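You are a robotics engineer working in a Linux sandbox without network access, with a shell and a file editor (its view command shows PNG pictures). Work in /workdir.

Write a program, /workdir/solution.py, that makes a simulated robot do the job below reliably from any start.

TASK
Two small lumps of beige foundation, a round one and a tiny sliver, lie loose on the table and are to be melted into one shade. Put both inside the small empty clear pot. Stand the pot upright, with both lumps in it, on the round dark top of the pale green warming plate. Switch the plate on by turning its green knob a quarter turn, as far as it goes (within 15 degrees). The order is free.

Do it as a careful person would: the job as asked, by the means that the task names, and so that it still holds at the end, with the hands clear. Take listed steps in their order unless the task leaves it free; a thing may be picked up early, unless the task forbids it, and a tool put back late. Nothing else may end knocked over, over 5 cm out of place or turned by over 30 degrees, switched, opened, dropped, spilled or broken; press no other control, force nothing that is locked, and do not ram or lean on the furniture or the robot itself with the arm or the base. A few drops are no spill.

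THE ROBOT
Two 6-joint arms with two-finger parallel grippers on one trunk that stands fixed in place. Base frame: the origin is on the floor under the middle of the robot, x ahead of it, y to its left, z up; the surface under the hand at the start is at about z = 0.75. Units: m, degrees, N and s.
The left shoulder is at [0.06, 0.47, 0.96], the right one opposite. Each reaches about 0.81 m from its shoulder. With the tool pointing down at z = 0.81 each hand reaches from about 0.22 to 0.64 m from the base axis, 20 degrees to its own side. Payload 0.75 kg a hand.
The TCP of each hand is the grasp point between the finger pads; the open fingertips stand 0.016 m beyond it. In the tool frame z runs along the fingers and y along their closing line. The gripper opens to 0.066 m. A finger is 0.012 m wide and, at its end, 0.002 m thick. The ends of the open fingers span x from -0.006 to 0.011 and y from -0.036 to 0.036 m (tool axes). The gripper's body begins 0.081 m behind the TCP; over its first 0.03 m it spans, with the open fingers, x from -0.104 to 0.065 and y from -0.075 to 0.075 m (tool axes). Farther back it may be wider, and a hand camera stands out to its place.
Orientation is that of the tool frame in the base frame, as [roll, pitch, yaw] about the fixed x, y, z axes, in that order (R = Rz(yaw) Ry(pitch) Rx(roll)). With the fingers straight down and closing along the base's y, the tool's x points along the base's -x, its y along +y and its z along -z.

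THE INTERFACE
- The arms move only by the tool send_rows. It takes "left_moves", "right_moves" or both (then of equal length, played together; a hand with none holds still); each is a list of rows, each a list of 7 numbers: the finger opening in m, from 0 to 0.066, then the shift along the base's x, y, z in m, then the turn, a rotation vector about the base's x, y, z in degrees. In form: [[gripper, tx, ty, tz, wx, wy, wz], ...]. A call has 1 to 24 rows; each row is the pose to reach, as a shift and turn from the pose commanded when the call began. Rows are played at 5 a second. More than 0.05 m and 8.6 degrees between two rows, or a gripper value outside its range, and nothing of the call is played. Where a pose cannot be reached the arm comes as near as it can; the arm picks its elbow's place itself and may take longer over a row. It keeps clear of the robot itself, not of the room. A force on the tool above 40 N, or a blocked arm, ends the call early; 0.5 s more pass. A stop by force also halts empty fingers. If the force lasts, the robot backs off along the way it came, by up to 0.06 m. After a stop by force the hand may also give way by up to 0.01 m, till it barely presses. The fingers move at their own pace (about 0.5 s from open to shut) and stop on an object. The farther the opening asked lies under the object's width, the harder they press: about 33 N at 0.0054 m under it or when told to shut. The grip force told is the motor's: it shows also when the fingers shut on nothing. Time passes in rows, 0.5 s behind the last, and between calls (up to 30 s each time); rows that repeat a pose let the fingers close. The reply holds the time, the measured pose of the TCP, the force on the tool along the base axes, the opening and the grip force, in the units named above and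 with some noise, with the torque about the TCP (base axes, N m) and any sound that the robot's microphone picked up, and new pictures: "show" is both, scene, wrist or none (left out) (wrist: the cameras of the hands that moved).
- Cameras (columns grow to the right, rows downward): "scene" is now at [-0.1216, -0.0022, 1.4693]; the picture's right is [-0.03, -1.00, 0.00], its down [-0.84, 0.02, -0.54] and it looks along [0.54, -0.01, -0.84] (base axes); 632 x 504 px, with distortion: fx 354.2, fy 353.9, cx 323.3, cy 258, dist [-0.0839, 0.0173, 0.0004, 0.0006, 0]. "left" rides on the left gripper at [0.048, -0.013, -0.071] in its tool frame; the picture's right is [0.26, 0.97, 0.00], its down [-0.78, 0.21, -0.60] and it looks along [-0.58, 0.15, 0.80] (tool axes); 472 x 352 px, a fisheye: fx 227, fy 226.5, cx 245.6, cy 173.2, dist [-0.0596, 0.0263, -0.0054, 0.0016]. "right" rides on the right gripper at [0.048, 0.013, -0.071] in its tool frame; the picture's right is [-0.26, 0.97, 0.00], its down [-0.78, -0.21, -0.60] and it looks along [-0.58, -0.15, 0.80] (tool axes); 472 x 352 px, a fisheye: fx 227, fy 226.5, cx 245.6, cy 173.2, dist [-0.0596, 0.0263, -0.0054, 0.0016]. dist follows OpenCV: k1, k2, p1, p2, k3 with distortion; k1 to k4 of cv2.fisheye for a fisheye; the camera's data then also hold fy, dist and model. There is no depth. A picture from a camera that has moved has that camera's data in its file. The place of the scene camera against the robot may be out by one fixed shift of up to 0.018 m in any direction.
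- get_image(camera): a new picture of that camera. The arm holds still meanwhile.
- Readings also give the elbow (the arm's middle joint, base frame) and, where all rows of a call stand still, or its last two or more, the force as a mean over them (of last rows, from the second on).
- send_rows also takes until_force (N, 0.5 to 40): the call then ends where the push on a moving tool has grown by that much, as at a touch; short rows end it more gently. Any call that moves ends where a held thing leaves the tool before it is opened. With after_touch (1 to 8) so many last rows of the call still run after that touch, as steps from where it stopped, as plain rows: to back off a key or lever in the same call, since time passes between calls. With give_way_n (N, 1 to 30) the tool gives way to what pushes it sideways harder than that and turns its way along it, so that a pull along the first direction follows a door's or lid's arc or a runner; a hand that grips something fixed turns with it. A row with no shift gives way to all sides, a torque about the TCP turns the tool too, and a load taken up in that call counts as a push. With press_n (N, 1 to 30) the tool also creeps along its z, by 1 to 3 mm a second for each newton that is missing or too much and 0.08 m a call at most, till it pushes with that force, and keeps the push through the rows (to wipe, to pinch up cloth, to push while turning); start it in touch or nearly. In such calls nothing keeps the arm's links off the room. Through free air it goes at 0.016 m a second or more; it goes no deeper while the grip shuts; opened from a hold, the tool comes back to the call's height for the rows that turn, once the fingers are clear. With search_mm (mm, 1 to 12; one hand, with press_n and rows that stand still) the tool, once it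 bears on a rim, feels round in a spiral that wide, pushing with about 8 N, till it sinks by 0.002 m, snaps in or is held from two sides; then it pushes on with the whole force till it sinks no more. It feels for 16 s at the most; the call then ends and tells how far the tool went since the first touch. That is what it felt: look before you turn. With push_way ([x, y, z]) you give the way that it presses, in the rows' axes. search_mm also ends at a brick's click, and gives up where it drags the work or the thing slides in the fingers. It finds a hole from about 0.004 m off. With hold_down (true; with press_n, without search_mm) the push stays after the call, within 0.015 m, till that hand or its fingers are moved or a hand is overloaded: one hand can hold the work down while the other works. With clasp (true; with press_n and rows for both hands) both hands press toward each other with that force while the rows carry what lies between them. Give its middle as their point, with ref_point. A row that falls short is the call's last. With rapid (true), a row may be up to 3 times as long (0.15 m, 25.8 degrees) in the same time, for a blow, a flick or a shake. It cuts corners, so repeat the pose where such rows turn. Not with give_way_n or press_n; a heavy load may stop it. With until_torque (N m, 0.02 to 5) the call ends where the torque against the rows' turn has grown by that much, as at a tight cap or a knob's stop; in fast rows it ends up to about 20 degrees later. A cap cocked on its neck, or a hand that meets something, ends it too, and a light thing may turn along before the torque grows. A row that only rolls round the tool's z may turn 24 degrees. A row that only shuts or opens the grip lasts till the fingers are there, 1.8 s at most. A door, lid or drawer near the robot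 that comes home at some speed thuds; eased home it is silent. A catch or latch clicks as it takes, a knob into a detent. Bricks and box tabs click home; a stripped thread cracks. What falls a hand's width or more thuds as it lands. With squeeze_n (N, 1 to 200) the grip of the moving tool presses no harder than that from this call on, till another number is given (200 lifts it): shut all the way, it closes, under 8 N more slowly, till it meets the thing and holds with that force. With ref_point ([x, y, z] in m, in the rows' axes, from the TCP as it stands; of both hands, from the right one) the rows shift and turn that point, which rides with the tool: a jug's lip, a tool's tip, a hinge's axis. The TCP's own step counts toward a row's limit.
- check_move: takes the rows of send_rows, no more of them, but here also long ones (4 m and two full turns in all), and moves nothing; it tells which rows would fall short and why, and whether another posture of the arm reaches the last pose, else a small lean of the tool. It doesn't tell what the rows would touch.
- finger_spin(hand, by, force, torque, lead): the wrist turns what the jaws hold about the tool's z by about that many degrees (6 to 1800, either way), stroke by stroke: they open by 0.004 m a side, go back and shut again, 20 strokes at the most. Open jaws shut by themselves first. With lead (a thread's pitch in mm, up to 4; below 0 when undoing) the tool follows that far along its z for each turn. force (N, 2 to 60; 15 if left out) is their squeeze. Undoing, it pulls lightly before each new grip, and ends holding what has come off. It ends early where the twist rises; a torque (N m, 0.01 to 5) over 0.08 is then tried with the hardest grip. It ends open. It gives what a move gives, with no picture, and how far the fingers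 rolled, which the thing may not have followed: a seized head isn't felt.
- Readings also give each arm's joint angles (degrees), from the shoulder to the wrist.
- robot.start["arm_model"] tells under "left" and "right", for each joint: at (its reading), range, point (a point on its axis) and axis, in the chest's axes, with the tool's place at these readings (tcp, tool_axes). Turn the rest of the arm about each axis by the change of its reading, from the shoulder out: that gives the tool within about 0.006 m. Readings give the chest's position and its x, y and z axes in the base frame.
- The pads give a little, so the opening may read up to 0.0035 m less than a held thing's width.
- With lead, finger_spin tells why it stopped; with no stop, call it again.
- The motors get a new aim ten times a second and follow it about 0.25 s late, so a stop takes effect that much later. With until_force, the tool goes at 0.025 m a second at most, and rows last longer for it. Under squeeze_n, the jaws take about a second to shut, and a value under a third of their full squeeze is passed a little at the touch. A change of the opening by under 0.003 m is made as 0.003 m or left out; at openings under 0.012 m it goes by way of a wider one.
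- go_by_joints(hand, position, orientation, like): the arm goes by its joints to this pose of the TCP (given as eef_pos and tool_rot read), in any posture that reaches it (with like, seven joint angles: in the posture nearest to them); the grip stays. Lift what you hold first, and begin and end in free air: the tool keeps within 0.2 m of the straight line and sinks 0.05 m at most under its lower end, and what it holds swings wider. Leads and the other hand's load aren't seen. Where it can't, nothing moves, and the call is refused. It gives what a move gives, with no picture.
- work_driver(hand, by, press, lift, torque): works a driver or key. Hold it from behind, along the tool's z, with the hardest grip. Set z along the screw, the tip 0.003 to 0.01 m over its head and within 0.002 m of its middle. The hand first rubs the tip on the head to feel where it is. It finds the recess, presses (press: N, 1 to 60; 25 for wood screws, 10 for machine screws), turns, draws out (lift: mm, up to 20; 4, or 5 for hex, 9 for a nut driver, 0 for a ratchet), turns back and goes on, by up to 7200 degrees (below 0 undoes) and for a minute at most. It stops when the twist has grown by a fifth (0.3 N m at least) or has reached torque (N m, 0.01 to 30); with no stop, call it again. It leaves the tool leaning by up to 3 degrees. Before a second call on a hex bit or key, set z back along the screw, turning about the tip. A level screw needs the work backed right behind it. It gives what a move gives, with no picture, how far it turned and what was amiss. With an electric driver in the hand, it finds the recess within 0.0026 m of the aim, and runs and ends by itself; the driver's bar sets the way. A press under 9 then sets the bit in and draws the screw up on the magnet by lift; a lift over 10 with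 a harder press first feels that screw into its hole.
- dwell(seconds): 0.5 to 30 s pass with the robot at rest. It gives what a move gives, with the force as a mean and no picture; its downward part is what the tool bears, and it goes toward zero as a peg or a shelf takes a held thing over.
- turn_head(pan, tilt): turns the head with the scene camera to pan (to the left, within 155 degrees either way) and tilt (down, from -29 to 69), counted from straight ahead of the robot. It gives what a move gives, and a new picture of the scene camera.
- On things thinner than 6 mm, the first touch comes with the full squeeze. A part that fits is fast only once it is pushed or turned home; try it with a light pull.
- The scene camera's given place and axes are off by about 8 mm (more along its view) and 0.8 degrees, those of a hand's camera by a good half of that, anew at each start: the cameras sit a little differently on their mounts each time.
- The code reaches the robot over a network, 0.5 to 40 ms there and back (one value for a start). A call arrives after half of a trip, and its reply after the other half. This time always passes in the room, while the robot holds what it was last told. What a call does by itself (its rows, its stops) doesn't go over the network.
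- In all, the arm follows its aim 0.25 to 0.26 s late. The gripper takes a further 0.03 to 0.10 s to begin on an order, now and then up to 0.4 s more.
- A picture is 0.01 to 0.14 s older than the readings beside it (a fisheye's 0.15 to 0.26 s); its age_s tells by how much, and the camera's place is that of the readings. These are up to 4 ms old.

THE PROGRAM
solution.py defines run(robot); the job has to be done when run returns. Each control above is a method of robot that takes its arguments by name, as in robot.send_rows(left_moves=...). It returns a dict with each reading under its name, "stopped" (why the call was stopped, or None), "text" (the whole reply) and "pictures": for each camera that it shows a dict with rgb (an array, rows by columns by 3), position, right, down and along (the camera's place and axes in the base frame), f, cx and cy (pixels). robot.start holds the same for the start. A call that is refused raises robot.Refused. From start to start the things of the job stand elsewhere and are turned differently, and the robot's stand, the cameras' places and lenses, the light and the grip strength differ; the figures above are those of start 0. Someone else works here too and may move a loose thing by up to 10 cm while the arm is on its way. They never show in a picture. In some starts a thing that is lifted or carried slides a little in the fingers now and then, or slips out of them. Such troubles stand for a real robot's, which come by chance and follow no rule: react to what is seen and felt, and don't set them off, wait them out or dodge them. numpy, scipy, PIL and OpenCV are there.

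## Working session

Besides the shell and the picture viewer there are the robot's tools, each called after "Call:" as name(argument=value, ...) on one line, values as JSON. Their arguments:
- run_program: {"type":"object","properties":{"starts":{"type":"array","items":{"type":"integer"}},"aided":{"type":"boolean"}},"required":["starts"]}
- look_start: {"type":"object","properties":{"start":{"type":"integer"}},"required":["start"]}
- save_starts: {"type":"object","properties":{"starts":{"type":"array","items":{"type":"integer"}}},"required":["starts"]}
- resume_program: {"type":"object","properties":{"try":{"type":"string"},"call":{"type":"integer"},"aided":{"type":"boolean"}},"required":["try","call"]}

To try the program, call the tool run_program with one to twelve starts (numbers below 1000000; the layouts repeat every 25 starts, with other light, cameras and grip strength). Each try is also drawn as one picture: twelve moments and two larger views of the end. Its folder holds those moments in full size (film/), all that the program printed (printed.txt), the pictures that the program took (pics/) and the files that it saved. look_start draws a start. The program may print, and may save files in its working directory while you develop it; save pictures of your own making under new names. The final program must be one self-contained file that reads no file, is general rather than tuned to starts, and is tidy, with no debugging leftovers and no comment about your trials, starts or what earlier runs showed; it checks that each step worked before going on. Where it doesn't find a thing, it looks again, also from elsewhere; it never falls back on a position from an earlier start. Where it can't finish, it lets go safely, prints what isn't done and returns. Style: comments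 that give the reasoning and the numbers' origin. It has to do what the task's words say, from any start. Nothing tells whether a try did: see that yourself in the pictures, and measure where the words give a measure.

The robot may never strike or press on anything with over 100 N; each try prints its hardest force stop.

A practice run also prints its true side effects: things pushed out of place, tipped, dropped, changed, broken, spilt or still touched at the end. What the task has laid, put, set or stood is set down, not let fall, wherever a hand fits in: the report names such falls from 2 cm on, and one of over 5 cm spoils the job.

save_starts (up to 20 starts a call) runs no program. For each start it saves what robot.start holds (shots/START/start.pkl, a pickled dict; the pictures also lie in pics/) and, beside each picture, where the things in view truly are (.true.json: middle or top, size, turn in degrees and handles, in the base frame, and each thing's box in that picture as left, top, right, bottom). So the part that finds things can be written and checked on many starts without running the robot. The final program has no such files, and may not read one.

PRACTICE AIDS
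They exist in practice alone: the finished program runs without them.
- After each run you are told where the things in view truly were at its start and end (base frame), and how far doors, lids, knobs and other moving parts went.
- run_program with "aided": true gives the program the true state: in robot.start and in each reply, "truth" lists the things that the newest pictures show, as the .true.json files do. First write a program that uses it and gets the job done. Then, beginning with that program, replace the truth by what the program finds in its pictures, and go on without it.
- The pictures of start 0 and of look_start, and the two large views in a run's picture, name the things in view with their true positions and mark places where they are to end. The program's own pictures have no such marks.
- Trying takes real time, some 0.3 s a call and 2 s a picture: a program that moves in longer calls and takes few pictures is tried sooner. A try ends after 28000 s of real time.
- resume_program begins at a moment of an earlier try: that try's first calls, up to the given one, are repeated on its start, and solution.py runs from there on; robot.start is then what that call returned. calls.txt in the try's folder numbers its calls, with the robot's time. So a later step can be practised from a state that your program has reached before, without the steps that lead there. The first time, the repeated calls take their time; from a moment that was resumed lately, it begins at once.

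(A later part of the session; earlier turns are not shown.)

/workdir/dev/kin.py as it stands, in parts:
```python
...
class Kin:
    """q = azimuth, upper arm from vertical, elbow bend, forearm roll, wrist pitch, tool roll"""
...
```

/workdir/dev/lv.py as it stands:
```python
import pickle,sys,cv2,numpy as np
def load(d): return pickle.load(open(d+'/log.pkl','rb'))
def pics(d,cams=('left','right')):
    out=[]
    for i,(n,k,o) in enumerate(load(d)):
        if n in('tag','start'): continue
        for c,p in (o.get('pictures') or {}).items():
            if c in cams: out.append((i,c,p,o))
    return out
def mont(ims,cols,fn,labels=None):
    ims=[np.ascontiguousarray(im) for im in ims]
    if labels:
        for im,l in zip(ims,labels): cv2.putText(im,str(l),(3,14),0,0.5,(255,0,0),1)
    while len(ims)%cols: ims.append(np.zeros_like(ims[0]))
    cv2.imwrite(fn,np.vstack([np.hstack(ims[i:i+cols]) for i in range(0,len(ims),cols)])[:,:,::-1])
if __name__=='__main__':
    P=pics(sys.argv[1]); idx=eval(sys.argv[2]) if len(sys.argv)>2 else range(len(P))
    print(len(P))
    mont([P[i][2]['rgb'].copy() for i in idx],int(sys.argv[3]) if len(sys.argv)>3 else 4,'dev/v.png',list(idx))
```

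Call:
run_program(starts=[3,4,9,12,15,17,22,23], aided=true)

```text
start 3: the program ran to its end; ended at 81 s after 57 calls; force stops 0; side effects: none; picture: runs/008_start3/film.png
truly, at the start (base frame, m): almond foundation piece middle [0.319, 0.1, 0.753]; sample pot middle [0.263, 0.076, 0.758], turned -145.0 degrees; sand foundation piece middle [0.339, 0.02, 0.756]; warming plate top [0.819, 0.229, 0.774], turned -179.0 degrees; warming plate knob middle [0.785, 0.292, 0.779], turned to 0.0 degrees (shut 0.0, open 90.0); foundation brush middle [0.485, 0.203, 0.757], turned 88.0 degrees; green cosmetic spatula middle [0.539, -0.067, 0.756], turned 6.0 degrees; small lip brush middle [0.516, 0.19, 0.754], turned 93.0 degrees; metal tamper middle [0.575, 0.12, 0.775], turned -90.0 degrees; palette lid middle [0.69, -0.1, 0.762], turned to -0.0 degrees (shut 0.0, open 175.0); white work board middle [0.62, -0.245, 0.751], turned -88.0 degrees; black makeup palette middle [0.69, -0.1, 0.756], turned -89.0 degrees; sand foundation stick middle [0.663, -0.228, 0.784], turned 90.0 degrees; sand cream pan middle [0.712, -0.073, 0.756], turned -90.0 degrees
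truly, at the end (base frame, m): almond foundation piece middle [0.319, 0.1, 0.753]; sample pot middle [0.263, 0.076, 0.758], turned -145.0 degrees; sand foundation piece middle [0.339, 0.02, 0.756]; warming plate top [0.819, 0.229, 0.774], turned -179.0 degrees; warming plate knob middle [0.785, 0.292, 0.779], turned to 0.0 degrees (shut 0.0, open 90.0); small lip brush middle [0.516, 0.19, 0.754], turned 93.0 degrees; foundation brush middle [0.485, 0.203, 0.757], turned 88.0 degrees; brush cup middle [0.804, 0.383, 0.795], turned -88.0 degrees; metal tamper middle [0.575, 0.12, 0.775], turned -90.0 degrees; warming plate middle [0.818, 0.242, 0.762], turned -179.0 degrees; warming plate cord middle [0.881, 0.217, 0.758]; warming plate plug middle [0.937, 0.29, 0.818], turned -90.0 degrees; top organiser drawer middle [0.899, 0.05, 0.841], slid to 0.0 (shut 0.0, open 0.09); green cosmetic spatula middle [0.539, -0.067, 0.756], turned 6.0 degrees; middle organiser drawer middle [0.899, 0.05, 0.802], slid to 0.0 (shut 0.0, open 0.09); bottom organiser drawer middle [0.899, 0.05, 0.763], slid to 0.0 (shut 0.0, open 0.09)
truly, parts that move: warming plate knob turns from 0 (shut) to 90 (open) degrees: 0 at the start, 0 to 0 on the way, 0 at the end; palette lid turns from 0 (shut) to 175 (open) degrees: -0 at the start, -0 to -0 on the way, -0 at the end; top organiser drawer slides from 0 (shut) to 90 (open) mm: 0 at the start, 0 to 0 on the way, 0 at the end; middle organiser drawer slides from 0 (shut) to 90 (open) mm: 0 at the start, 0 to 0 on the way, 0 at the end; bottom organiser drawer slides from 0 (shut) to 90 (open) mm: 0 at the start, 0 to 0 on the way, 0 at the end
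touch z 748.7 xy err [0. 0.] after [-0.1   0.13 -0.1 ] [0.2, -1.3, 3.0]

start 4: the program ran to its end; ended at 93 s after 75 calls; force stops 0; side effects: none; picture: runs/008_start4/film.png
truly, at the start (base frame, m): almond foundation piece middle [0.297, -0.084, 0.753]; sample pot middle [0.432, -0.062, 0.758], turned 28.0 degrees; sand foundation piece middle [0.254, -0.154, 0.756]; warming plate top [0.662, -0.199, 0.774], turned -108.0 degrees; warming plate knob middle [0.591, -0.21, 0.779], turned to 0.0 degrees (shut 0.0, open 90.0); green cosmetic spatula middle [0.334, -0.358, 0.756], turned -39.0 degrees; metal tamper middle [0.491, -0.251, 0.775], turned -135.0 degrees; palette lid middle [0.417, -0.488, 0.762], turned to -0.0 degrees (shut 0.0, open 175.0); black makeup palette middle [0.417, -0.488, 0.756], turned -134.0 degrees; sand cream pan middle [0.452, -0.484, 0.756], turned -135.0 degrees; cocoa cream pan middle [0.473, -0.503, 0.756], turned -135.0 degrees; sand foundation middle [0.308, -0.559, 0.797], slid to -0.0 (shut 0.0, open 0.015); amber cream pan middle [0.454, -0.525, 0.756], turned -135.0 degrees; sand foundation stick middle [0.308, -0.559, 0.784], turned 45.0 degrees; honey cream pan middle [0.433, -0.544, 0.756], turned -135.0 degrees; small lip brush middle [0.499, -0.159, 0.754], turned 48.0 degrees
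truly, at the end (base frame, m): almond foundation piece middle [0.297, -0.084, 0.753]; sample pot middle [0.432, -0.062, 0.758], turned 28.0 degrees; sand foundation piece middle [0.254, -0.154, 0.756]; warming plate top [0.662, -0.199, 0.774], turned -108.0 degrees; warming plate knob middle [0.591, -0.21, 0.779], turned to 0.0 degrees (shut 0.0, open 90.0); metal tamper middle [0.491, -0.251, 0.775], turned -135.0 degrees; green cosmetic spatula middle [0.334, -0.358, 0.756], turned -39.0 degrees; small lip brush middle [0.499, -0.159, 0.754], turned 48.0 degrees; palette lid middle [0.417, -0.488, 0.762], turned to -0.0 degrees (shut 0.0, open 175.0); black makeup palette middle [0.417, -0.488, 0.756], turned -134.0 degrees; sand cream pan middle [0.452, -0.484, 0.756], turned -135.0 degrees; foundation brush middle [0.486, -0.129, 0.757], turned 43.0 degrees; cocoa cream pan middle [0.473, -0.503, 0.756], turned -135.0 degrees; amber cream pan middle [0.454, -0.525, 0.756], turned -135.0 degrees; honey cream pan middle [0.433, -0.544, 0.756], turned -135.0 degrees; sand foundation middle [0.308, -0.559, 0.797], slid to -0.0 (shut 0.0, open 0.015)
truly, parts that move: warming plate knob turns from 0 (shut) to 90 (open) degrees: 0 at the start, 0 to 0 on the way, 0 at the end; palette lid turns from 0 (shut) to 175 (open) degrees: -0 at the start, -0 to -0 on the way, -0 at the end; sand foundation slides from 0 (shut) to 15 (open) mm: -0 at the start, -0 to -0 on the way, -0 at the end; almond foundation slides from 0 (shut) to 15 (open) mm: -0 at the start, -0 to -0 on the way, -0 at the end; honey foundation slides from 0 (shut) to 15 (open) mm: -0 at the start, -0 to -0 on the way, -0 at the end; toffee foundation slides from 0 (shut) to 15 (open) mm: -0 at the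 start, -0 to -0 on the way, -0 at the end; top organiser drawer slides from 0 (shut) to 90 (open) mm: 0 at the start, 0 to 0 on the way, 0 at the end; middle organiser drawer slides from 0 (shut) to 90 (open) mm: 0 at the start, 0 to 0 on the way, 0 at the end
touch z 748.4 xy err [-0.2 -0.3] after [ 0.1  -0.03  0.  ] [3.5, 6.3, 4.1]
touch z 752.5 xy err [1.58 0.01] after [ 0.51 -0.31 -0.1 ] [2.8, 0.3, 0.0]

start 9: the program ran to its end; ended at 93 s after 71 calls; force stops 0; side effects: none; picture: runs/008_start9/film.png
truly, at the start (base frame, m): sample pot middle [0.431, 0.026, 0.758], turned 107.0 degrees; sand foundation piece middle [0.289, 0.02, 0.756]; warming plate top [0.769, 0.229, 0.774], turned -173.0 degrees; warming plate knob middle [0.729, 0.288, 0.779], turned to 0.0 degrees (shut 0.0, open 90.0); foundation brush middle [0.435, 0.203, 0.757], turned 88.0 degrees; small lip brush middle [0.466, 0.19, 0.754], turned 93.0 degrees; metal tamper middle [0.525, 0.12, 0.775], turned -90.0 degrees; green cosmetic spatula middle [0.489, -0.067, 0.756], turned 6.0 degrees
truly, at the end (base frame, m): sample pot middle [0.433, 0.027, 0.758], turned 107.0 degrees; sand foundation piece middle [0.289, 0.02, 0.756]; warming plate top [0.769, 0.229, 0.774], turned -173.0 degrees; warming plate knob middle [0.729, 0.288, 0.779], turned to 0.0 degrees (shut 0.0, open 90.0); small lip brush middle [0.466, 0.19, 0.754], turned 93.0 degrees; foundation brush middle [0.435, 0.203, 0.757], turned 88.0 degrees; brush cup middle [0.75, 0.38, 0.795], turned -90.0 degrees; metal tamper middle [0.525, 0.12, 0.775], turned -90.0 degrees; warming plate middle [0.767, 0.242, 0.762], turned -173.0 degrees; warming plate cord middle [0.833, 0.219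, 0.758]; warming plate plug middle [0.887, 0.29, 0.818], turned -90.0 degrees; green cosmetic spatula middle [0.489, -0.067, 0.756], turned 6.0 degrees; top organiser drawer middle [0.849, 0.05, 0.841], slid to 0.0 (shut 0.0, open 0.09); middle organiser drawer middle [0.849, 0.05, 0.802], slid to 0.0 (shut 0.0, open 0.09); bottom organiser drawer middle [0.849, 0.05, 0.763], slid to 0.0 (shut 0.0, open 0.09); cocoa foundation stick middle [0.63, -0.456, 0.784], turned 90.0 degrees
truly, parts that move: warming plate knob turns from 0 (shut) to 90 (open) degrees: 0 at the start, 0 to 0 on the way, 0 at the end; chestnut foundation slides from 0 (shut) to 15 (open) mm: -0 at the start, -0 to -0 on the way, -0 at the end; amber foundation slides from 0 (shut) to 15 (open) mm: -0 at the start, -0 to -0 on the way, -0 at the end; toffee foundation slides from 0 (shut) to 15 (open) mm: -0 at the start, -0 to -0 on the way, -0 at the end; palette lid turns from 0 (shut) to 175 (open) degrees: -0 at the start, -0 to -0 on the way, -0 at the end; top organiser drawer slides from 0 (shut) to 90 (open) mm: 0 at the start, 0 to 0 on the way, 0 at the end; middle organiser drawer slides from 0 (shut) to 90 (open) mm: 0 at the start, 0 to 0 on the way, 0 at the end; bottom organiser drawer slides from 0 (shut) to 90 (open) mm: 0 at the start, 0 to 0 on the way, 0 at the end
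touch z 748.1 xy err [ 1.13 -1.32] after [-0.03  0.21  0.1 ] [-4.9, 9.7, 1.2]
touch z 757.1 xy err [ 0.27 -1.19] after [0.13 0.02 0.  ] [-1.5, 3.8, -0.1]

start 12: the program ran to its end; ended at 94 s after 72 calls; force stops 0; side effects: none; picture: runs/008_start12/film.png
truly, at the start (base frame, m): almond foundation piece middle [0.269, 0.1, 0.753]; sample pot middle [0.426, 0.019, 0.758], turned 76.0 degrees; sand foundation piece middle [0.289, 0.02, 0.756]; warming plate top [0.649, 0.225, 0.774], turned -103.0 degrees; warming plate knob middle [0.579, 0.208, 0.779], turned to 0.0 degrees (shut 0.0, open 90.0); foundation brush middle [0.435, 0.203, 0.757], turned 88.0 degrees; small lip brush middle [0.465, 0.191, 0.754], turned 93.0 degrees; metal tamper middle [0.525, 0.12, 0.775], turned -90.0 degrees; warming plate middle [0.636, 0.228, 0.762], turned -103.0 degrees; green cosmetic spatula middle [0.489, -0.067, 0.756], turned 6.0 degrees; brush cup middle [0.75, 0.38, 0.795], turned -90.0 degrees; warming plate cord middle [0.798, 0.263, 0.757]
truly, at the end (base frame, m): sample pot middle [0.386, -0.032, 0.758], turned 76.0 degrees; sand foundation piece middle [0.289, 0.02, 0.756]; warming plate top [0.649, 0.225, 0.774], turned -103.0 degrees; warming plate knob middle [0.579, 0.208, 0.779], turned to 0.0 degrees (shut 0.0, open 90.0); foundation brush middle [0.435, 0.203, 0.757], turned 88.0 degrees; small lip brush middle [0.465, 0.191, 0.754], turned 93.0 degrees; metal tamper middle [0.525, 0.12, 0.775], turned -90.0 degrees; warming plate middle [0.636, 0.228, 0.762], turned -103.0 degrees; brush cup middle [0.75, 0.38, 0.795], turned -90.0 degrees; green cosmetic spatula middle [0.489, -0.067, 0.756], turned 6.0 degrees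; warming plate cord middle [0.798, 0.263, 0.757]; cocoa foundation stick middle [0.63, -0.456, 0.784], turned 90.0 degrees; chestnut foundation stick middle [0.627, -0.415, 0.784], turned 90.0 degrees; amber foundation stick middle [0.623, -0.379, 0.784], turned 90.0 degrees
truly, parts that move: warming plate knob turns from 0 (shut) to 90 (open) degrees: 0 at the start, 0 to 0 on the way, 0 at the end; palette lid turns from 0 (shut) to 175 (open) degrees: -0 at the start, -0 to -0 on the way, -0 at the end; top organiser drawer slides from 0 (shut) to 90 (open) mm: 0 at the start, 0 to 0 on the way, 0 at the end; middle organiser drawer slides from 0 (shut) to 90 (open) mm: 0 at the start, 0 to 0 on the way, 0 at the end; bottom organiser drawer slides from 0 (shut) to 90 (open) mm: 0 at the start, 0 to 0 on the way, 0 at the end
touch z 752.3 xy err [-0.34  0.37] after [0.2 0.1 0.1] [0.1, -0.8, 3.6]
touch z 762.1 xy err [ 1.39 -1.85] after [ 0.2   0.12 -0.02] [-2.7, 4.9, 0.0]

start 15: the program ran to its end; ended at 98 s after 76 calls; force stops 0; side effects: none; picture: runs/008_start15/film.png
truly, at the start (base frame, m): almond foundation piece middle [0.269, 0.1, 0.753]; sample pot middle [0.377, 0.152, 0.758], turned 158.0 degrees; sand foundation piece middle [0.289, 0.02, 0.756]; warming plate top [0.769, 0.229, 0.774], turned -160.0 degrees; warming plate knob middle [0.717, 0.278, 0.779], turned to 0.0 degrees (shut 0.0, open 90.0); green cosmetic spatula middle [0.489, -0.067, 0.756], turned 6.0 degrees; foundation brush middle [0.435, 0.203, 0.757], turned 88.0 degrees; small lip brush middle [0.466, 0.19, 0.754], turned 93.0 degrees; palette lid middle [0.64, -0.1, 0.762], turned to -0.0 degrees (shut 0.0, open 175.0); black makeup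 palette middle [0.64, -0.1, 0.756], turned -89.0 degrees; white work board middle [0.57, -0.245, 0.751], turned -88.0 degrees; sand cream pan middle [0.662, -0.073, 0.756], turned -90.0 degrees; sand foundation stick middle [0.613, -0.228, 0.784], turned 90.0 degrees
truly, at the end (base frame, m): sample pot middle [0.377, 0.152, 0.758], turned 158.0 degrees; sand foundation piece middle [0.289, 0.02, 0.756]; warming plate top [0.769, 0.229, 0.774], turned -160.0 degrees; warming plate knob middle [0.717, 0.278, 0.779], turned to 0.0 degrees (shut 0.0, open 90.0); small lip brush middle [0.466, 0.19, 0.754], turned 93.0 degrees; foundation brush middle [0.435, 0.203, 0.757], turned 88.0 degrees; metal tamper middle [0.525, 0.12, 0.775], turned -90.0 degrees; brush cup middle [0.75, 0.38, 0.795], turned -90.0 degrees; warming plate middle [0.764, 0.241, 0.762], turned -160.0 degrees; warming plate cord middle [0.838, 0.225, 0.757]; warming plate plug middle [0.887, 0.29, 0.818], turned -90.0 degrees; green cosmetic spatula middle [0.489, -0.067, 0.756], turned 6.0 degrees; cocoa foundation middle [0.63, -0.456, 0.797], slid to -0.0 (shut 0.0, open 0.015); chestnut foundation middle [0.626, -0.415, 0.797], slid to -0.0 (shut 0.0, open 0.015); amber foundation middle [0.623, -0.379, 0.797], slid to -0.0 (shut 0.0, open 0.015); top organiser drawer middle [0.849, 0.05, 0.841], slid to 0.0 (shut 0.0, open 0.09)
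truly, parts that move: warming plate knob turns from 0 (shut) to 90 (open) degrees: 0 at the start, 0 to 0 on the way, 0 at the end; palette lid turns from 0 (shut) to 175 (open) degrees: -0 at the start, -0 to -0 on the way, -0 at the end; cocoa foundation slides from 0 (shut) to 15 (open) mm: -0 at the start, -0 to -0 on the way, -0 at the end; chestnut foundation slides from 0 (shut) to 15 (open) mm: -0 at the start, -0 to -0 on the way, -0 at the end; amber foundation slides from 0 (shut) to 15 (open) mm: -0 at the start, -0 to -0 on the way, -0 at the end; toffee foundation slides from 0 (shut) to 15 (open) mm: -0 at the start, -0 to -0 on the way, -0 at the end; sand foundation slides from 0 (shut) to 15 (open) mm: -0 at the start, -0 to -0 on the way, -0 at the end; top organiser drawer slides from 0 (shut) to 90 (open) mm: 0 at the start, 0 to 0 on the way, 0 at the end
touch z 749.1 xy err [ 0.71 -1.69] after [-0.2  0.   0. ] [-1.8, 4.5, 0.2]
touch z 752.2 xy err [ 1.16 -1.78] after [-0.1   0.12 -0.32] [-0.9, 4.8, 0.0]

start 17: the program ran to its end; ended at 92 s after 70 calls; force stops 0; side effects: none; picture: runs/008_start17/film.png
truly, at the start (base frame, m): almond foundation piece middle [0.319, 0.1, 0.753]; sample pot middle [0.334, 0.078, 0.758], turned 110.0 degrees; sand foundation piece middle [0.339, 0.02, 0.756]; warming plate top [0.719, 0.198, 0.774], turned -111.0 degrees; warming plate knob middle [0.648, 0.191, 0.779], turned to 0.0 degrees (shut 0.0, open 90.0); foundation brush middle [0.485, 0.203, 0.757], turned 88.0 degrees; green cosmetic spatula middle [0.539, -0.067, 0.756], turned 6.0 degrees; small lip brush middle [0.516, 0.19, 0.754], turned 93.0 degrees; metal tamper middle [0.575, 0.12, 0.775], turned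 -90.0 degrees; warming plate middle [0.706, 0.203, 0.762], turned -111.0 degrees; sand foundation middle [0.663, -0.228, 0.797], slid to -0.0 (shut 0.0, open 0.015); palette lid middle [0.69, -0.1, 0.762], turned to -0.0 degrees (shut 0.0, open 175.0); white work board middle [0.62, -0.245, 0.751], turned -88.0 degrees; black makeup palette middle [0.69, -0.1, 0.756], turned -89.0 degrees; sand foundation stick middle [0.663, -0.228, 0.784], turned 90.0 degrees; sand cream pan middle [0.712, -0.073, 0.756], turned -90.0 degrees
truly, at the end (base frame, m): sample pot middle [0.336, 0.078, 0.758], turned 111.0 degrees; sand foundation piece middle [0.339, 0.02, 0.756]; warming plate top [0.719, 0.198, 0.774], turned -111.0 degrees; warming plate knob middle [0.648, 0.191, 0.779], turned to 0.0 degrees (shut 0.0, open 90.0); foundation brush middle [0.485, 0.203, 0.757], turned 88.0 degrees; small lip brush middle [0.516, 0.19, 0.754], turned 93.0 degrees; metal tamper middle [0.575, 0.12, 0.775], turned -90.0 degrees; warming plate middle [0.706, 0.203, 0.762], turned -111.0 degrees; brush cup middle [0.8, 0.38, 0.795], turned -90.0 degrees; green cosmetic spatula middle [0.539, -0.067, 0.756], turned 6.0 degrees; warming plate cord middle [0.858, 0.238, 0.757]; sand cream pan middle [0.712, -0.073, 0.756], turned -90.0 degrees
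truly, parts that move: warming plate knob turns from 0 (shut) to 90 (open) degrees: 0 at the start, 0 to 0 on the way, 0 at the end; sand foundation slides from 0 (shut) to 15 (open) mm: -0 at the start, -0 to -0 on the way, -0 at the end; palette lid turns from 0 (shut) to 175 (open) degrees: -0 at the start, -0 to -0 on the way, -0 at the end; almond foundation slides from 0 (shut) to 15 (open) mm: -0 at the start, -0 to -0 on the way, -0 at the end; top organiser drawer slides from 0 (shut) to 90 (open) mm: 0 at the start, 0 to 0 on the way, 0 at the end; middle organiser drawer slides from 0 (shut) to 90 (open) mm: 0 at the start, 0 to 0 on the way, 0 at the end; bottom organiser drawer slides from 0 (shut) to 90 (open) mm: 0 at the start, 0 to 0 on the way, 0 at the end
touch z 754.9 xy err [ 1.37 -2.02] after [0.  0.  0.2] [-4.6, 7.1, 1.7]
touch z 755.1 xy err [ 0.79 -0.8 ] after [ 0.22 -0.09  0.  ] [-1.1, 3.5, 0.5]

start 22: the program ran to its end; ended at 95 s after 72 calls; force stops 0; side effects: none; picture: runs/008_start22/film.png
truly, at the start (base frame, m): sample pot middle [0.323, 0.193, 0.758], turned 158.0 degrees; sand foundation piece middle [0.289, -0.03, 0.756]; warming plate top [0.769, 0.179, 0.774], turned -160.0 degrees; warming plate knob middle [0.717, 0.228, 0.779], turned to 0.0 degrees (shut 0.0, open 90.0); foundation brush middle [0.435, 0.153, 0.757], turned 88.0 degrees; small lip brush middle [0.465, 0.141, 0.754], turned 93.0 degrees; green cosmetic spatula middle [0.489, -0.117, 0.756], turned 6.0 degrees; metal tamper middle [0.525, 0.07, 0.775], turned -90.0 degrees; brush cup middle [0.75, 0.33, 0.795], turned -90.0 degrees
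truly, at the end (base frame, m): almond foundation piece middle [0.269, 0.05, 0.753]; sample pot middle [0.323, 0.193, 0.758], turned 158.0 degrees; sand foundation piece middle [0.289, -0.03, 0.756]; warming plate top [0.769, 0.179, 0.774], turned -160.0 degrees; warming plate knob middle [0.717, 0.228, 0.779], turned to 0.0 degrees (shut 0.0, open 90.0); small lip brush middle [0.465, 0.141, 0.754], turned 93.0 degrees; foundation brush middle [0.435, 0.153, 0.757], turned 88.0 degrees; metal tamper middle [0.525, 0.07, 0.775], turned -90.0 degrees; brush cup middle [0.75, 0.33, 0.795], turned -90.0 degrees; warming plate middle [0.764, 0.191, 0.762], turned -160.0 degrees; warming plate cord middle [0.838, 0.175, 0.757]; warming plate plug middle [0.887, 0.24, 0.818], turned -90.0 degrees; green cosmetic spatula middle [0.489, -0.117, 0.756], turned 6.0 degrees; amber foundation stick middle [0.623, -0.429, 0.784], turned 90.0 degrees; toffee foundation stick middle [0.617, -0.394, 0.784], turned 90.0 degrees; chestnut foundation stick middle [0.627, -0.465, 0.784], turned 90.0 degrees
truly, parts that move: warming plate knob turns from 0 (shut) to 90 (open) degrees: 0 at the start, 0 to 0 on the way, 0 at the end; palette lid turns from 0 (shut) to 175 (open) degrees: -0 at the start, -0 to -0 on the way, -0 at the end; top organiser drawer slides from 0 (shut) to 90 (open) mm: 0 at the start, 0 to 0 on the way, 0 at the end; middle organiser drawer slides from 0 (shut) to 90 (open) mm: 0 at the start, 0 to 0 on the way, 0 at the end; bottom organiser drawer slides from 0 (shut) to 90 (open) mm: 0 at the start, 0 to 0 on the way, 0 at the end
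touch z 751.7 xy err [ 0.14 -0.97] after [ 0.07 -0.12  0.1 ] [3.7, -7.3, 4.2]
touch z 760.7 xy err [ 1.11 -1.72] after [ 0.02 -0.09  0.1 ] [-1.3, 5.7, 0.7]

start 23: the program ran to its end; ended at 93 s after 69 calls; force stops 0; side effects: none; picture: runs/008_start23/film.png
truly, at the start (base frame, m): almond foundation piece middle [0.319, 0.15, 0.753]; sample pot middle [0.337, 0.122, 0.758], turned 38.0 degrees; sand foundation piece middle [0.339, 0.07, 0.756]; warming plate top [0.818, 0.279, 0.774], turned -113.0 degrees; warming plate knob middle [0.747, 0.275, 0.779], turned to 0.0 degrees (shut 0.0, open 90.0); foundation brush middle [0.485, 0.253, 0.757], turned 88.0 degrees; small lip brush middle [0.515, 0.241, 0.754], turned 93.0 degrees; metal tamper middle [0.575, 0.17, 0.775], turned -90.0 degrees; green cosmetic spatula middle [0.539, -0.017, 0.756], turned 6.0 degrees
truly, at the end (base frame, m): almond foundation piece middle [0.319, 0.15, 0.753]; sample pot middle [0.339, 0.119, 0.758], turned 39.0 degrees; sand foundation piece middle [0.339, 0.07, 0.756]; warming plate top [0.818, 0.279, 0.774], turned -113.0 degrees; warming plate knob middle [0.747, 0.275, 0.779], turned to 0.0 degrees (shut 0.0, open 90.0); small lip brush middle [0.515, 0.241, 0.754], turned 93.0 degrees; foundation brush middle [0.485, 0.253, 0.757], turned 88.0 degrees; metal tamper middle [0.575, 0.17, 0.775], turned -90.0 degrees; warming plate middle [0.806, 0.284, 0.762], turned -113.0 degrees; brush cup middle [0.8, 0.43, 0.795], turned -90.0 degrees; green cosmetic spatula middle [0.539, -0.017, 0.756], turned 6.0 degrees; warming plate cord middle [0.895, 0.318, 0.757]; warming plate plug middle [0.937, 0.34, 0.818], turned -90.0 degrees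; sand cream pan middle [0.712, -0.023, 0.756], turned -90.0 degrees; cocoa cream pan middle [0.741, -0.021, 0.756], turned -90.0 degrees; palette lid middle [0.69, -0.05, 0.762], turned to -0.0 degrees (shut 0.0, open 175.0)
truly, parts that move: warming plate knob turns from 0 (shut) to 90 (open) degrees: 0 at the start, 0 to 0 on the way, 0 at the end; palette lid turns from 0 (shut) to 175 (open) degrees: -0 at the start, -0 to -0 on the way, -0 at the end; sand foundation slides from 0 (shut) to 15 (open) mm: -0 at the start, -0 to -0 on the way, -0 at the end; top organiser drawer slides from 0 (shut) to 90 (open) mm: 0 at the start, 0 to 0 on the way, 0 at the end; middle organiser drawer slides from 0 (shut) to 90 (open) mm: 0 at the start, 0 to 0 on the way, 0 at the end; bottom organiser drawer slides from 0 (shut) to 90 (open) mm: 0 at the start, 0 to 0 on the way, 0 at the end
touch z 751.2 xy err [ 0.68 -0.93] after [0.1 0.  0.2] [-1.0, 2.0, 0.8]
touch z 763.8 xy err [ 1.02 -2.1 ] after [0.02 0.12 0.1 ] [-3.0, 6.1, 8.4]
```

```bash
cd /workdir; cat > dev/v1.py <<'E'
import sys; sys.path.insert(0,'/workdir/dev')
from lv import *
R=['runs/007_start0']+['runs/008_start%d'%s for s in (3,4,9,12,15,17,22,23)]
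ims=[];lab=[]
for d in R[1:]:
    P=pics(d)
    for i in (5,7,-5,-3,-2,-1):
        im=P[i][2]['rgb']; ims.append(im[0:200,110:390].copy()); lab.append(d[-2:]+':%d'%i)
mont(ims,6,'dev/v.png',lab)
E
python3 dev/v1.py
```

```text
(no output)
```

View /workdir/dev/v.png

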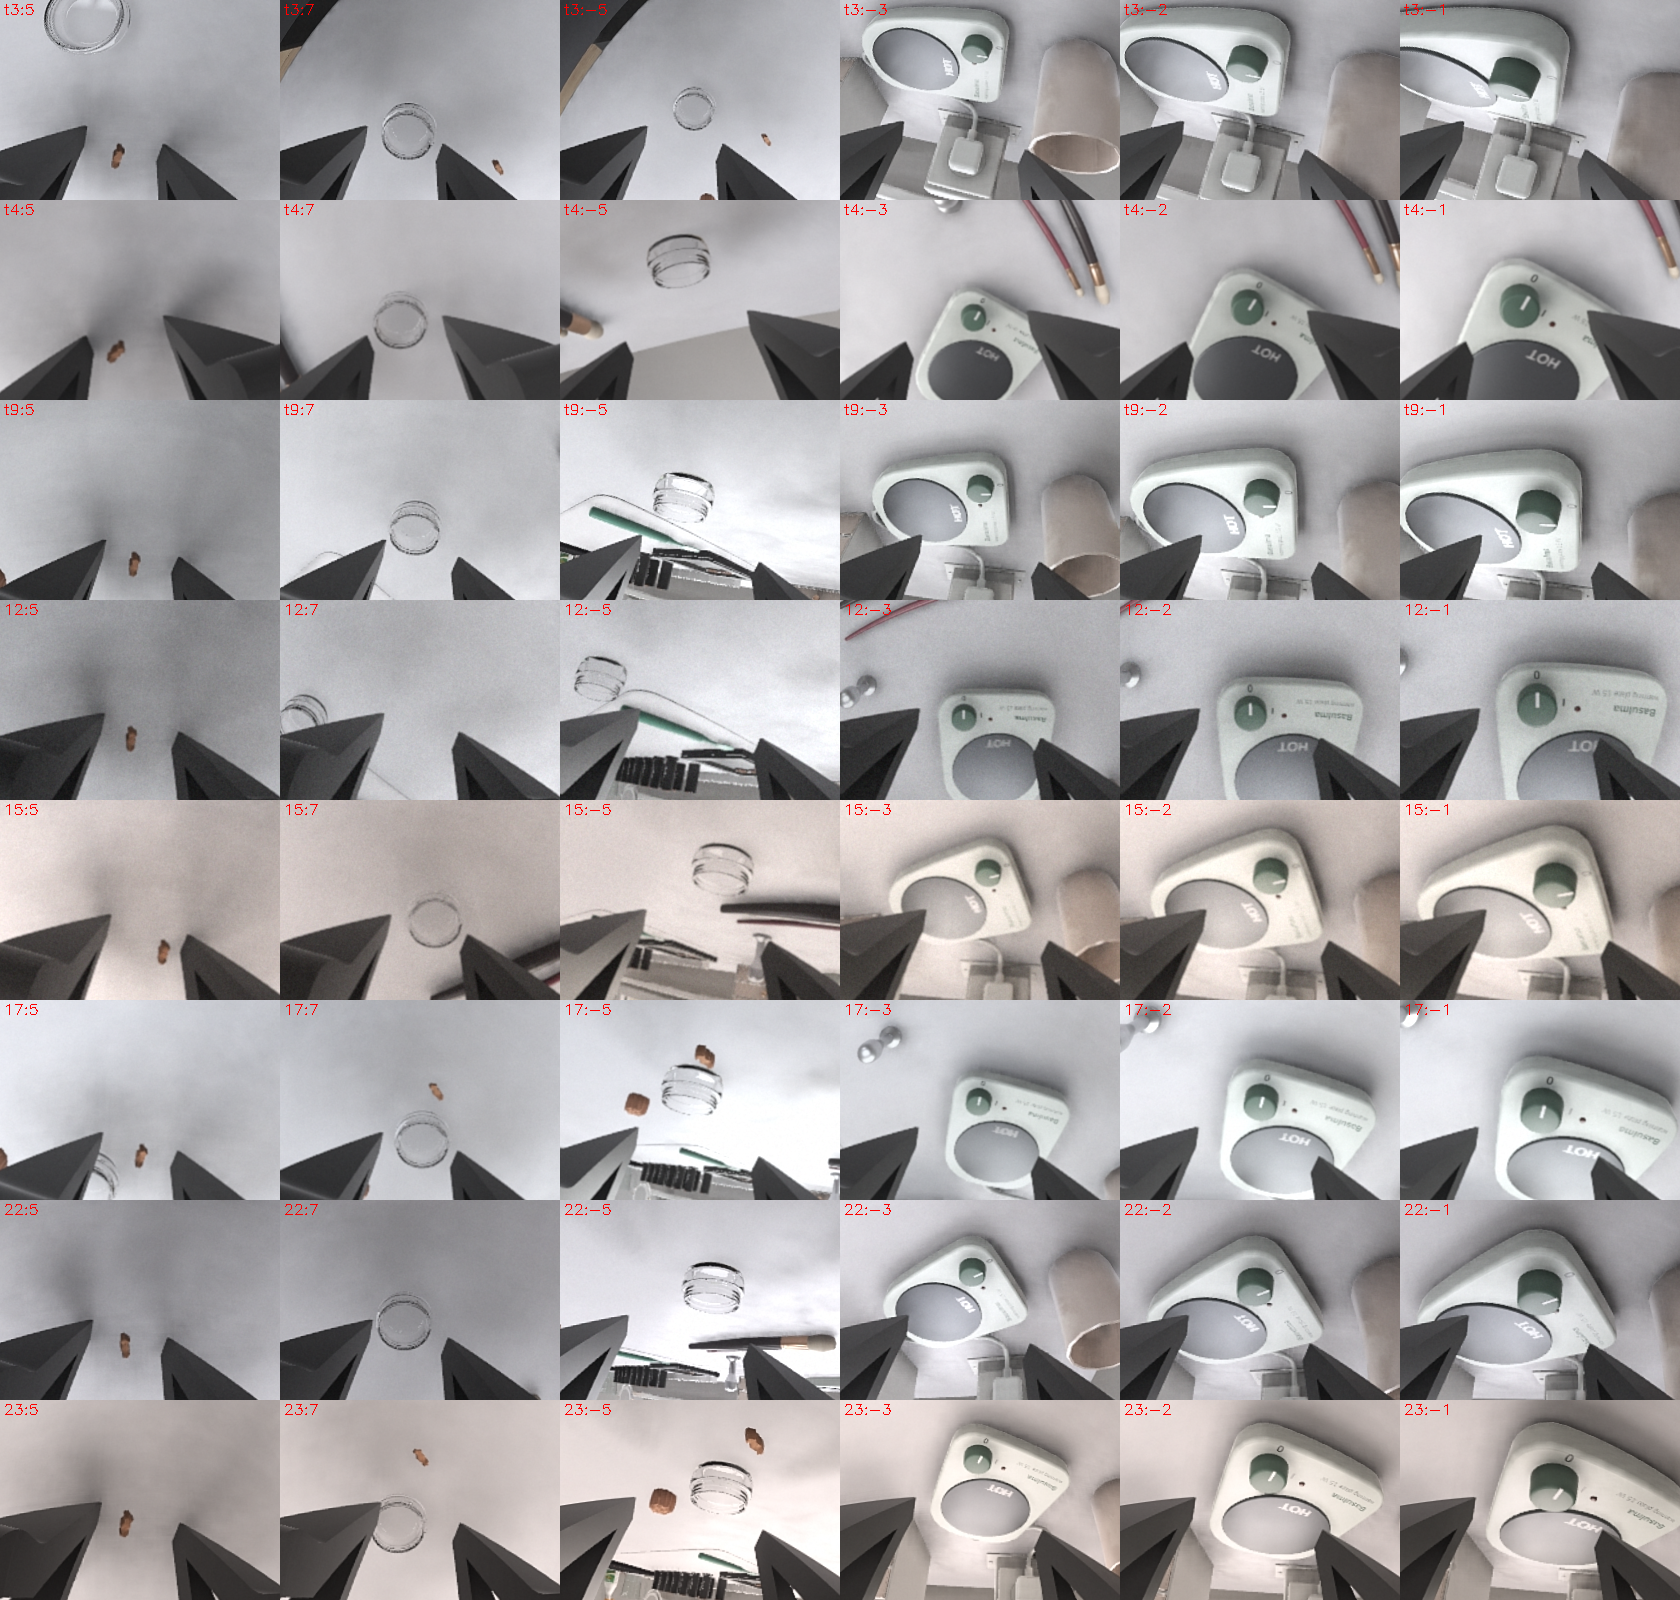

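```bash
cd /workdir; cat > dev/vis0.py <<'E'
import numpy as np, cv2
from scipy import ndimage, optimize
from scipy.spatial.transform import Rotation as Rot
class View:
    def __init__(s,p):
        s.rgb=np.asarray(p['rgb']).astype(np.float32); s.grey=s.rgb.mean(2)
        s.at=np.array(p['position'],float); A=np.array([p['right'],p['down'],p['along']],float).T
        s.axes=Rot.from_matrix(A).as_matrix()
        s.f=np.array([p['f'],p.get('fy',p['f'])]); s.c=np.array([p['cx'],p['cy']]); s.k=np.array(p.get('dist',np.zeros(5)),float); s.fish=p.get('model')=='fisheye'
    def project(s,P):
        v=(np.asarray(P)-s.at)@s.axes; k=s.k
        if s.fish:
            r=np.hypot(v[...,0],v[...,1])+1e-12; t=np.arctan2(r,v[...,2]); t2=t*t
            u=v[...,:2]*(t*(1+t2*(k[0]+t2*(k[1]+t2*(k[2]+t2*k[3]))))/r)[...,None]
        else:
            x,y=v[...,0]/v[...,2],v[...,1]/v[...,2]; r2=x*x+y*y; g=1+r2*(k[0]+r2*(k[1]+r2*k[4]))
            u=np.stack([x*g+2*k[2]*x*y+k[3]*(r2+2*x*x),y*g+k[2]*(r2+2*y*y)+2*k[3]*x*y],-1)
        return u*s.f+s.c
    def rays(s,px):
        px=np.asarray(px,float); u=((px-s.c)/s.f).reshape(-1,1,2)
        u=(cv2.fisheye.undistortPoints if s.fish else cv2.undistortPoints)(u,np.eye(3),s.k).reshape(-1,2)
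        v=np.c_[u,np.ones(len(u))]; v/=np.linalg.norm(v,axis=1)[:,None]
        return (v@s.axes.T).reshape(px.shape[:-1]+(3,))
    def on_level(s,px,z):
        d=s.rays(px); return s.at+d*((z-s.at[2])/d[...,2])[...,None]
def sample(im,px):
    return ndimage.map_coordinates(im,[px[...,1],px[...,0]],order=1,mode='nearest')
def tips(v,p,R,gap):
    out=[]
    for sd in (-1,1):
        c=np.array([0.005,sd*gap/2,0.016]); px=v.project(p+R@c); d=px-v.project(p+R@(c+[0,sd*0.002,-0.01])); d/=np.linalg.norm(d)
        g=np.mgrid[-30:30:.25,-30:30:.25].transpose(1,2,0)+px; im=sample(v.grey,g)
        m=im<(np.percentile(im,2)+np.percentile(im,75))/2
        lab,n=ndimage.label(m); m=lab==1+np.argmax(np.bincount(lab[m])[1:])
        P=g[m]; t=P@d; out.append(P[t>t.max()-0.5].mean(0))
    return np.array(out)
E
cat > dev/a5.py <<'E'
import sys; sys.path.insert(0,'/workdir/dev')
from lv import *; from vis0 import *; from kin import *
np.set_printoptions(precision=2,suppress=True,linewidth=170)
RUNS=['runs/007_start0']+['runs/008_start%d'%s for s in (3,4,9,12,15,17,22,23)]
def shots(d):
    L=load(d); last=None; T={}; out=[]
    for n,k,o in L:
        if n=='tag': continue
        if 'left_eef_pos' in o: last=o
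        for t in o.get('truth') or []: T[t['name']+(' top' if 'top' in t else '')]=np.array(t.get('centre',t.get('top')))
        if n=='get_image' and k['camera']!='scene':
            h=k['camera']; j=np.array(last[h+'_joint angles'])[[0,1,3,4,5,6]]; sg=-1 if h=='left' else 1
            out.append(dict(h=h,pic=o['pictures'][h],p=np.array(last[h+'_eef_pos']),R=Rot.from_euler('xyz',last[h+'_tool_rot'],degrees=True).as_matrix(),gap=last[h+'_finger_gap'],T=dict(T),q=np.radians(j*[sg,1,1,sg,1,sg]+[0,11.23,-11.23,0,0,0]),K=Kin(L[0][2],h)))
    return out
def mount(s):
    v=View(s['pic']); px=tips(v,s['p'],s['R'],s['gap']); at=v.at.copy()
    C=s['p']+np.array([[0.005,-s['gap']/2,0.016],[0.005,s['gap']/2,0.016]])@s['R'].T
    def f(t): v.at=at+s['R']@t/1000; return (v.project(C)-px).ravel()
    r=optimize.least_squares(f,np.zeros(3)); return r.x,r.fun,(at-s['p'])@s['R']
if __name__=='__main__':
  for d in RUNS:
    S=shots(d); print(d[-7:],S[0]['pic']['f'],S[0]['pic']['cx'],S[0]['pic']['cy'],mount(S[0])[2]*1000,*[(mount(S[i])[0]) for i in (0,1,3)],mount(S[0])[1])
E
python3 dev/a5.py
```

```text
_start0 227.0 245.6 173.2 [ 48.22 -13.1  -71.26] [-5.65 -0.28  2.09] [-6.28  0.1   3.49] [-7.04 -0.04  3.28] [-0.05  0.28  0.09 -0.3 ]
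_start3 227.0 245.6 173.2 [ 48.58 -12.88 -71.14] [ 0.85  5.82 -0.8 ] [0.43 6.37 0.26] [0.73 5.84 0.27] [-0.09  0.46  0.13 -0.48]
_start4 227.0 245.6 173.2 [ 47.62  13.4  -70.59] [-4.88  1.93 -1.62] [-5.46  1.73 -0.44] [-6.08  1.83 -0.58] [-0.19 -0.62  0.11  0.57]
_start9 227.0 245.6 173.2 [ 48.38 -12.41 -71.06] [ 5.74 -3.72 -0.29] [ 4.99 -3.85  0.76] [ 5.78 -3.84  0.61] [-0.02  0.11  0.03 -0.12]
start12 227.0 245.6 173.2 [ 47.51 -12.6  -71.65] [-4.65 -0.06 -2.78] [-5.44 -0.02 -1.99] [-5.36  0.42 -1.49] [-0.01  0.07  0.02 -0.07]
start15 227.0 245.6 173.2 [ 48.44 -12.26 -71.39] [-6.63 -3.52 -0.31] [-7.58 -3.07  0.81] [-7.4  -3.68  0.73] [-0.06  0.31  0.1  -0.33]
start17 227.0 245.6 173.2 [ 48.24 -12.25 -71.66] [ 1.85 -1.84  1.22] [ 1.31 -1.68  2.1 ] [ 1.5  -1.64  1.83] [-0.13  0.65  0.19 -0.69]
start22 227.0 245.6 173.2 [ 48.35 -12.1  -71.47] [-1.88  3.58 -1.59] [-2.34  3.64 -0.97] [-2.06  3.82 -0.85] [-0.08  0.44  0.13 -0.46]
start23 227.0 245.6 173.2 [ 48.43 -13.45 -71.45] [-11.02   2.64   0.23] [-11.11   2.79   1.52] [-11.89   2.1    1.43] [-0.13  0.76  0.25 -0.8 ]
```

```bash
cd /workdir; cat > dev/v2.py <<'E'
import sys; sys.path.insert(0,'/workdir/dev')
from a5 import *
ims=[];lab=[]
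for d in [RUNS[i] for i in (0,2,3,5,6,7,8)]:
    S=shots(d); t=mount(S[0])[0]/1000
    for i in (6,7,8,9,10):
        s=S[i]; v=View(s['pic']); v.at=v.at+s['R']@t; c=s['T']['sample pot']; px=v.project(c); w=227*0.033/np.linalg.norm(c-v.at)
        M=np.array([[2*w/240,0,px[0]-w],[0,2*w/240,px[1]-w*0.83]]); ims.append(cv2.warpAffine(s['pic']['rgb'],M,(240,200),flags=cv2.INTER_CUBIC|cv2.WARP_INVERSE_MAP)); lab.append(d[-2:]+':%d'%i)
    P=pics(d,('scene',)); v=View(P[1][2]); 
    for nm,r in (('sample pot',0.07),('warming plate top',0.11)):
        c=S[0]['T'][nm]; px=v.project(c); w=v.f[0]*r/np.linalg.norm(c-v.at)
        M=np.array([[2*w/240,0,px[0]-w],[0,2*w/240,px[1]-w*0.83]]); ims.append(cv2.warpAffine(P[1][2]['rgb'],M,(240,200),flags=cv2.INTER_CUBIC|cv2.WARP_INVERSE_MAP)); lab.append('scene')
mont(ims,7,'dev/v.png',lab)
E
python3 dev/v2.py
```

```text
(no output)
```

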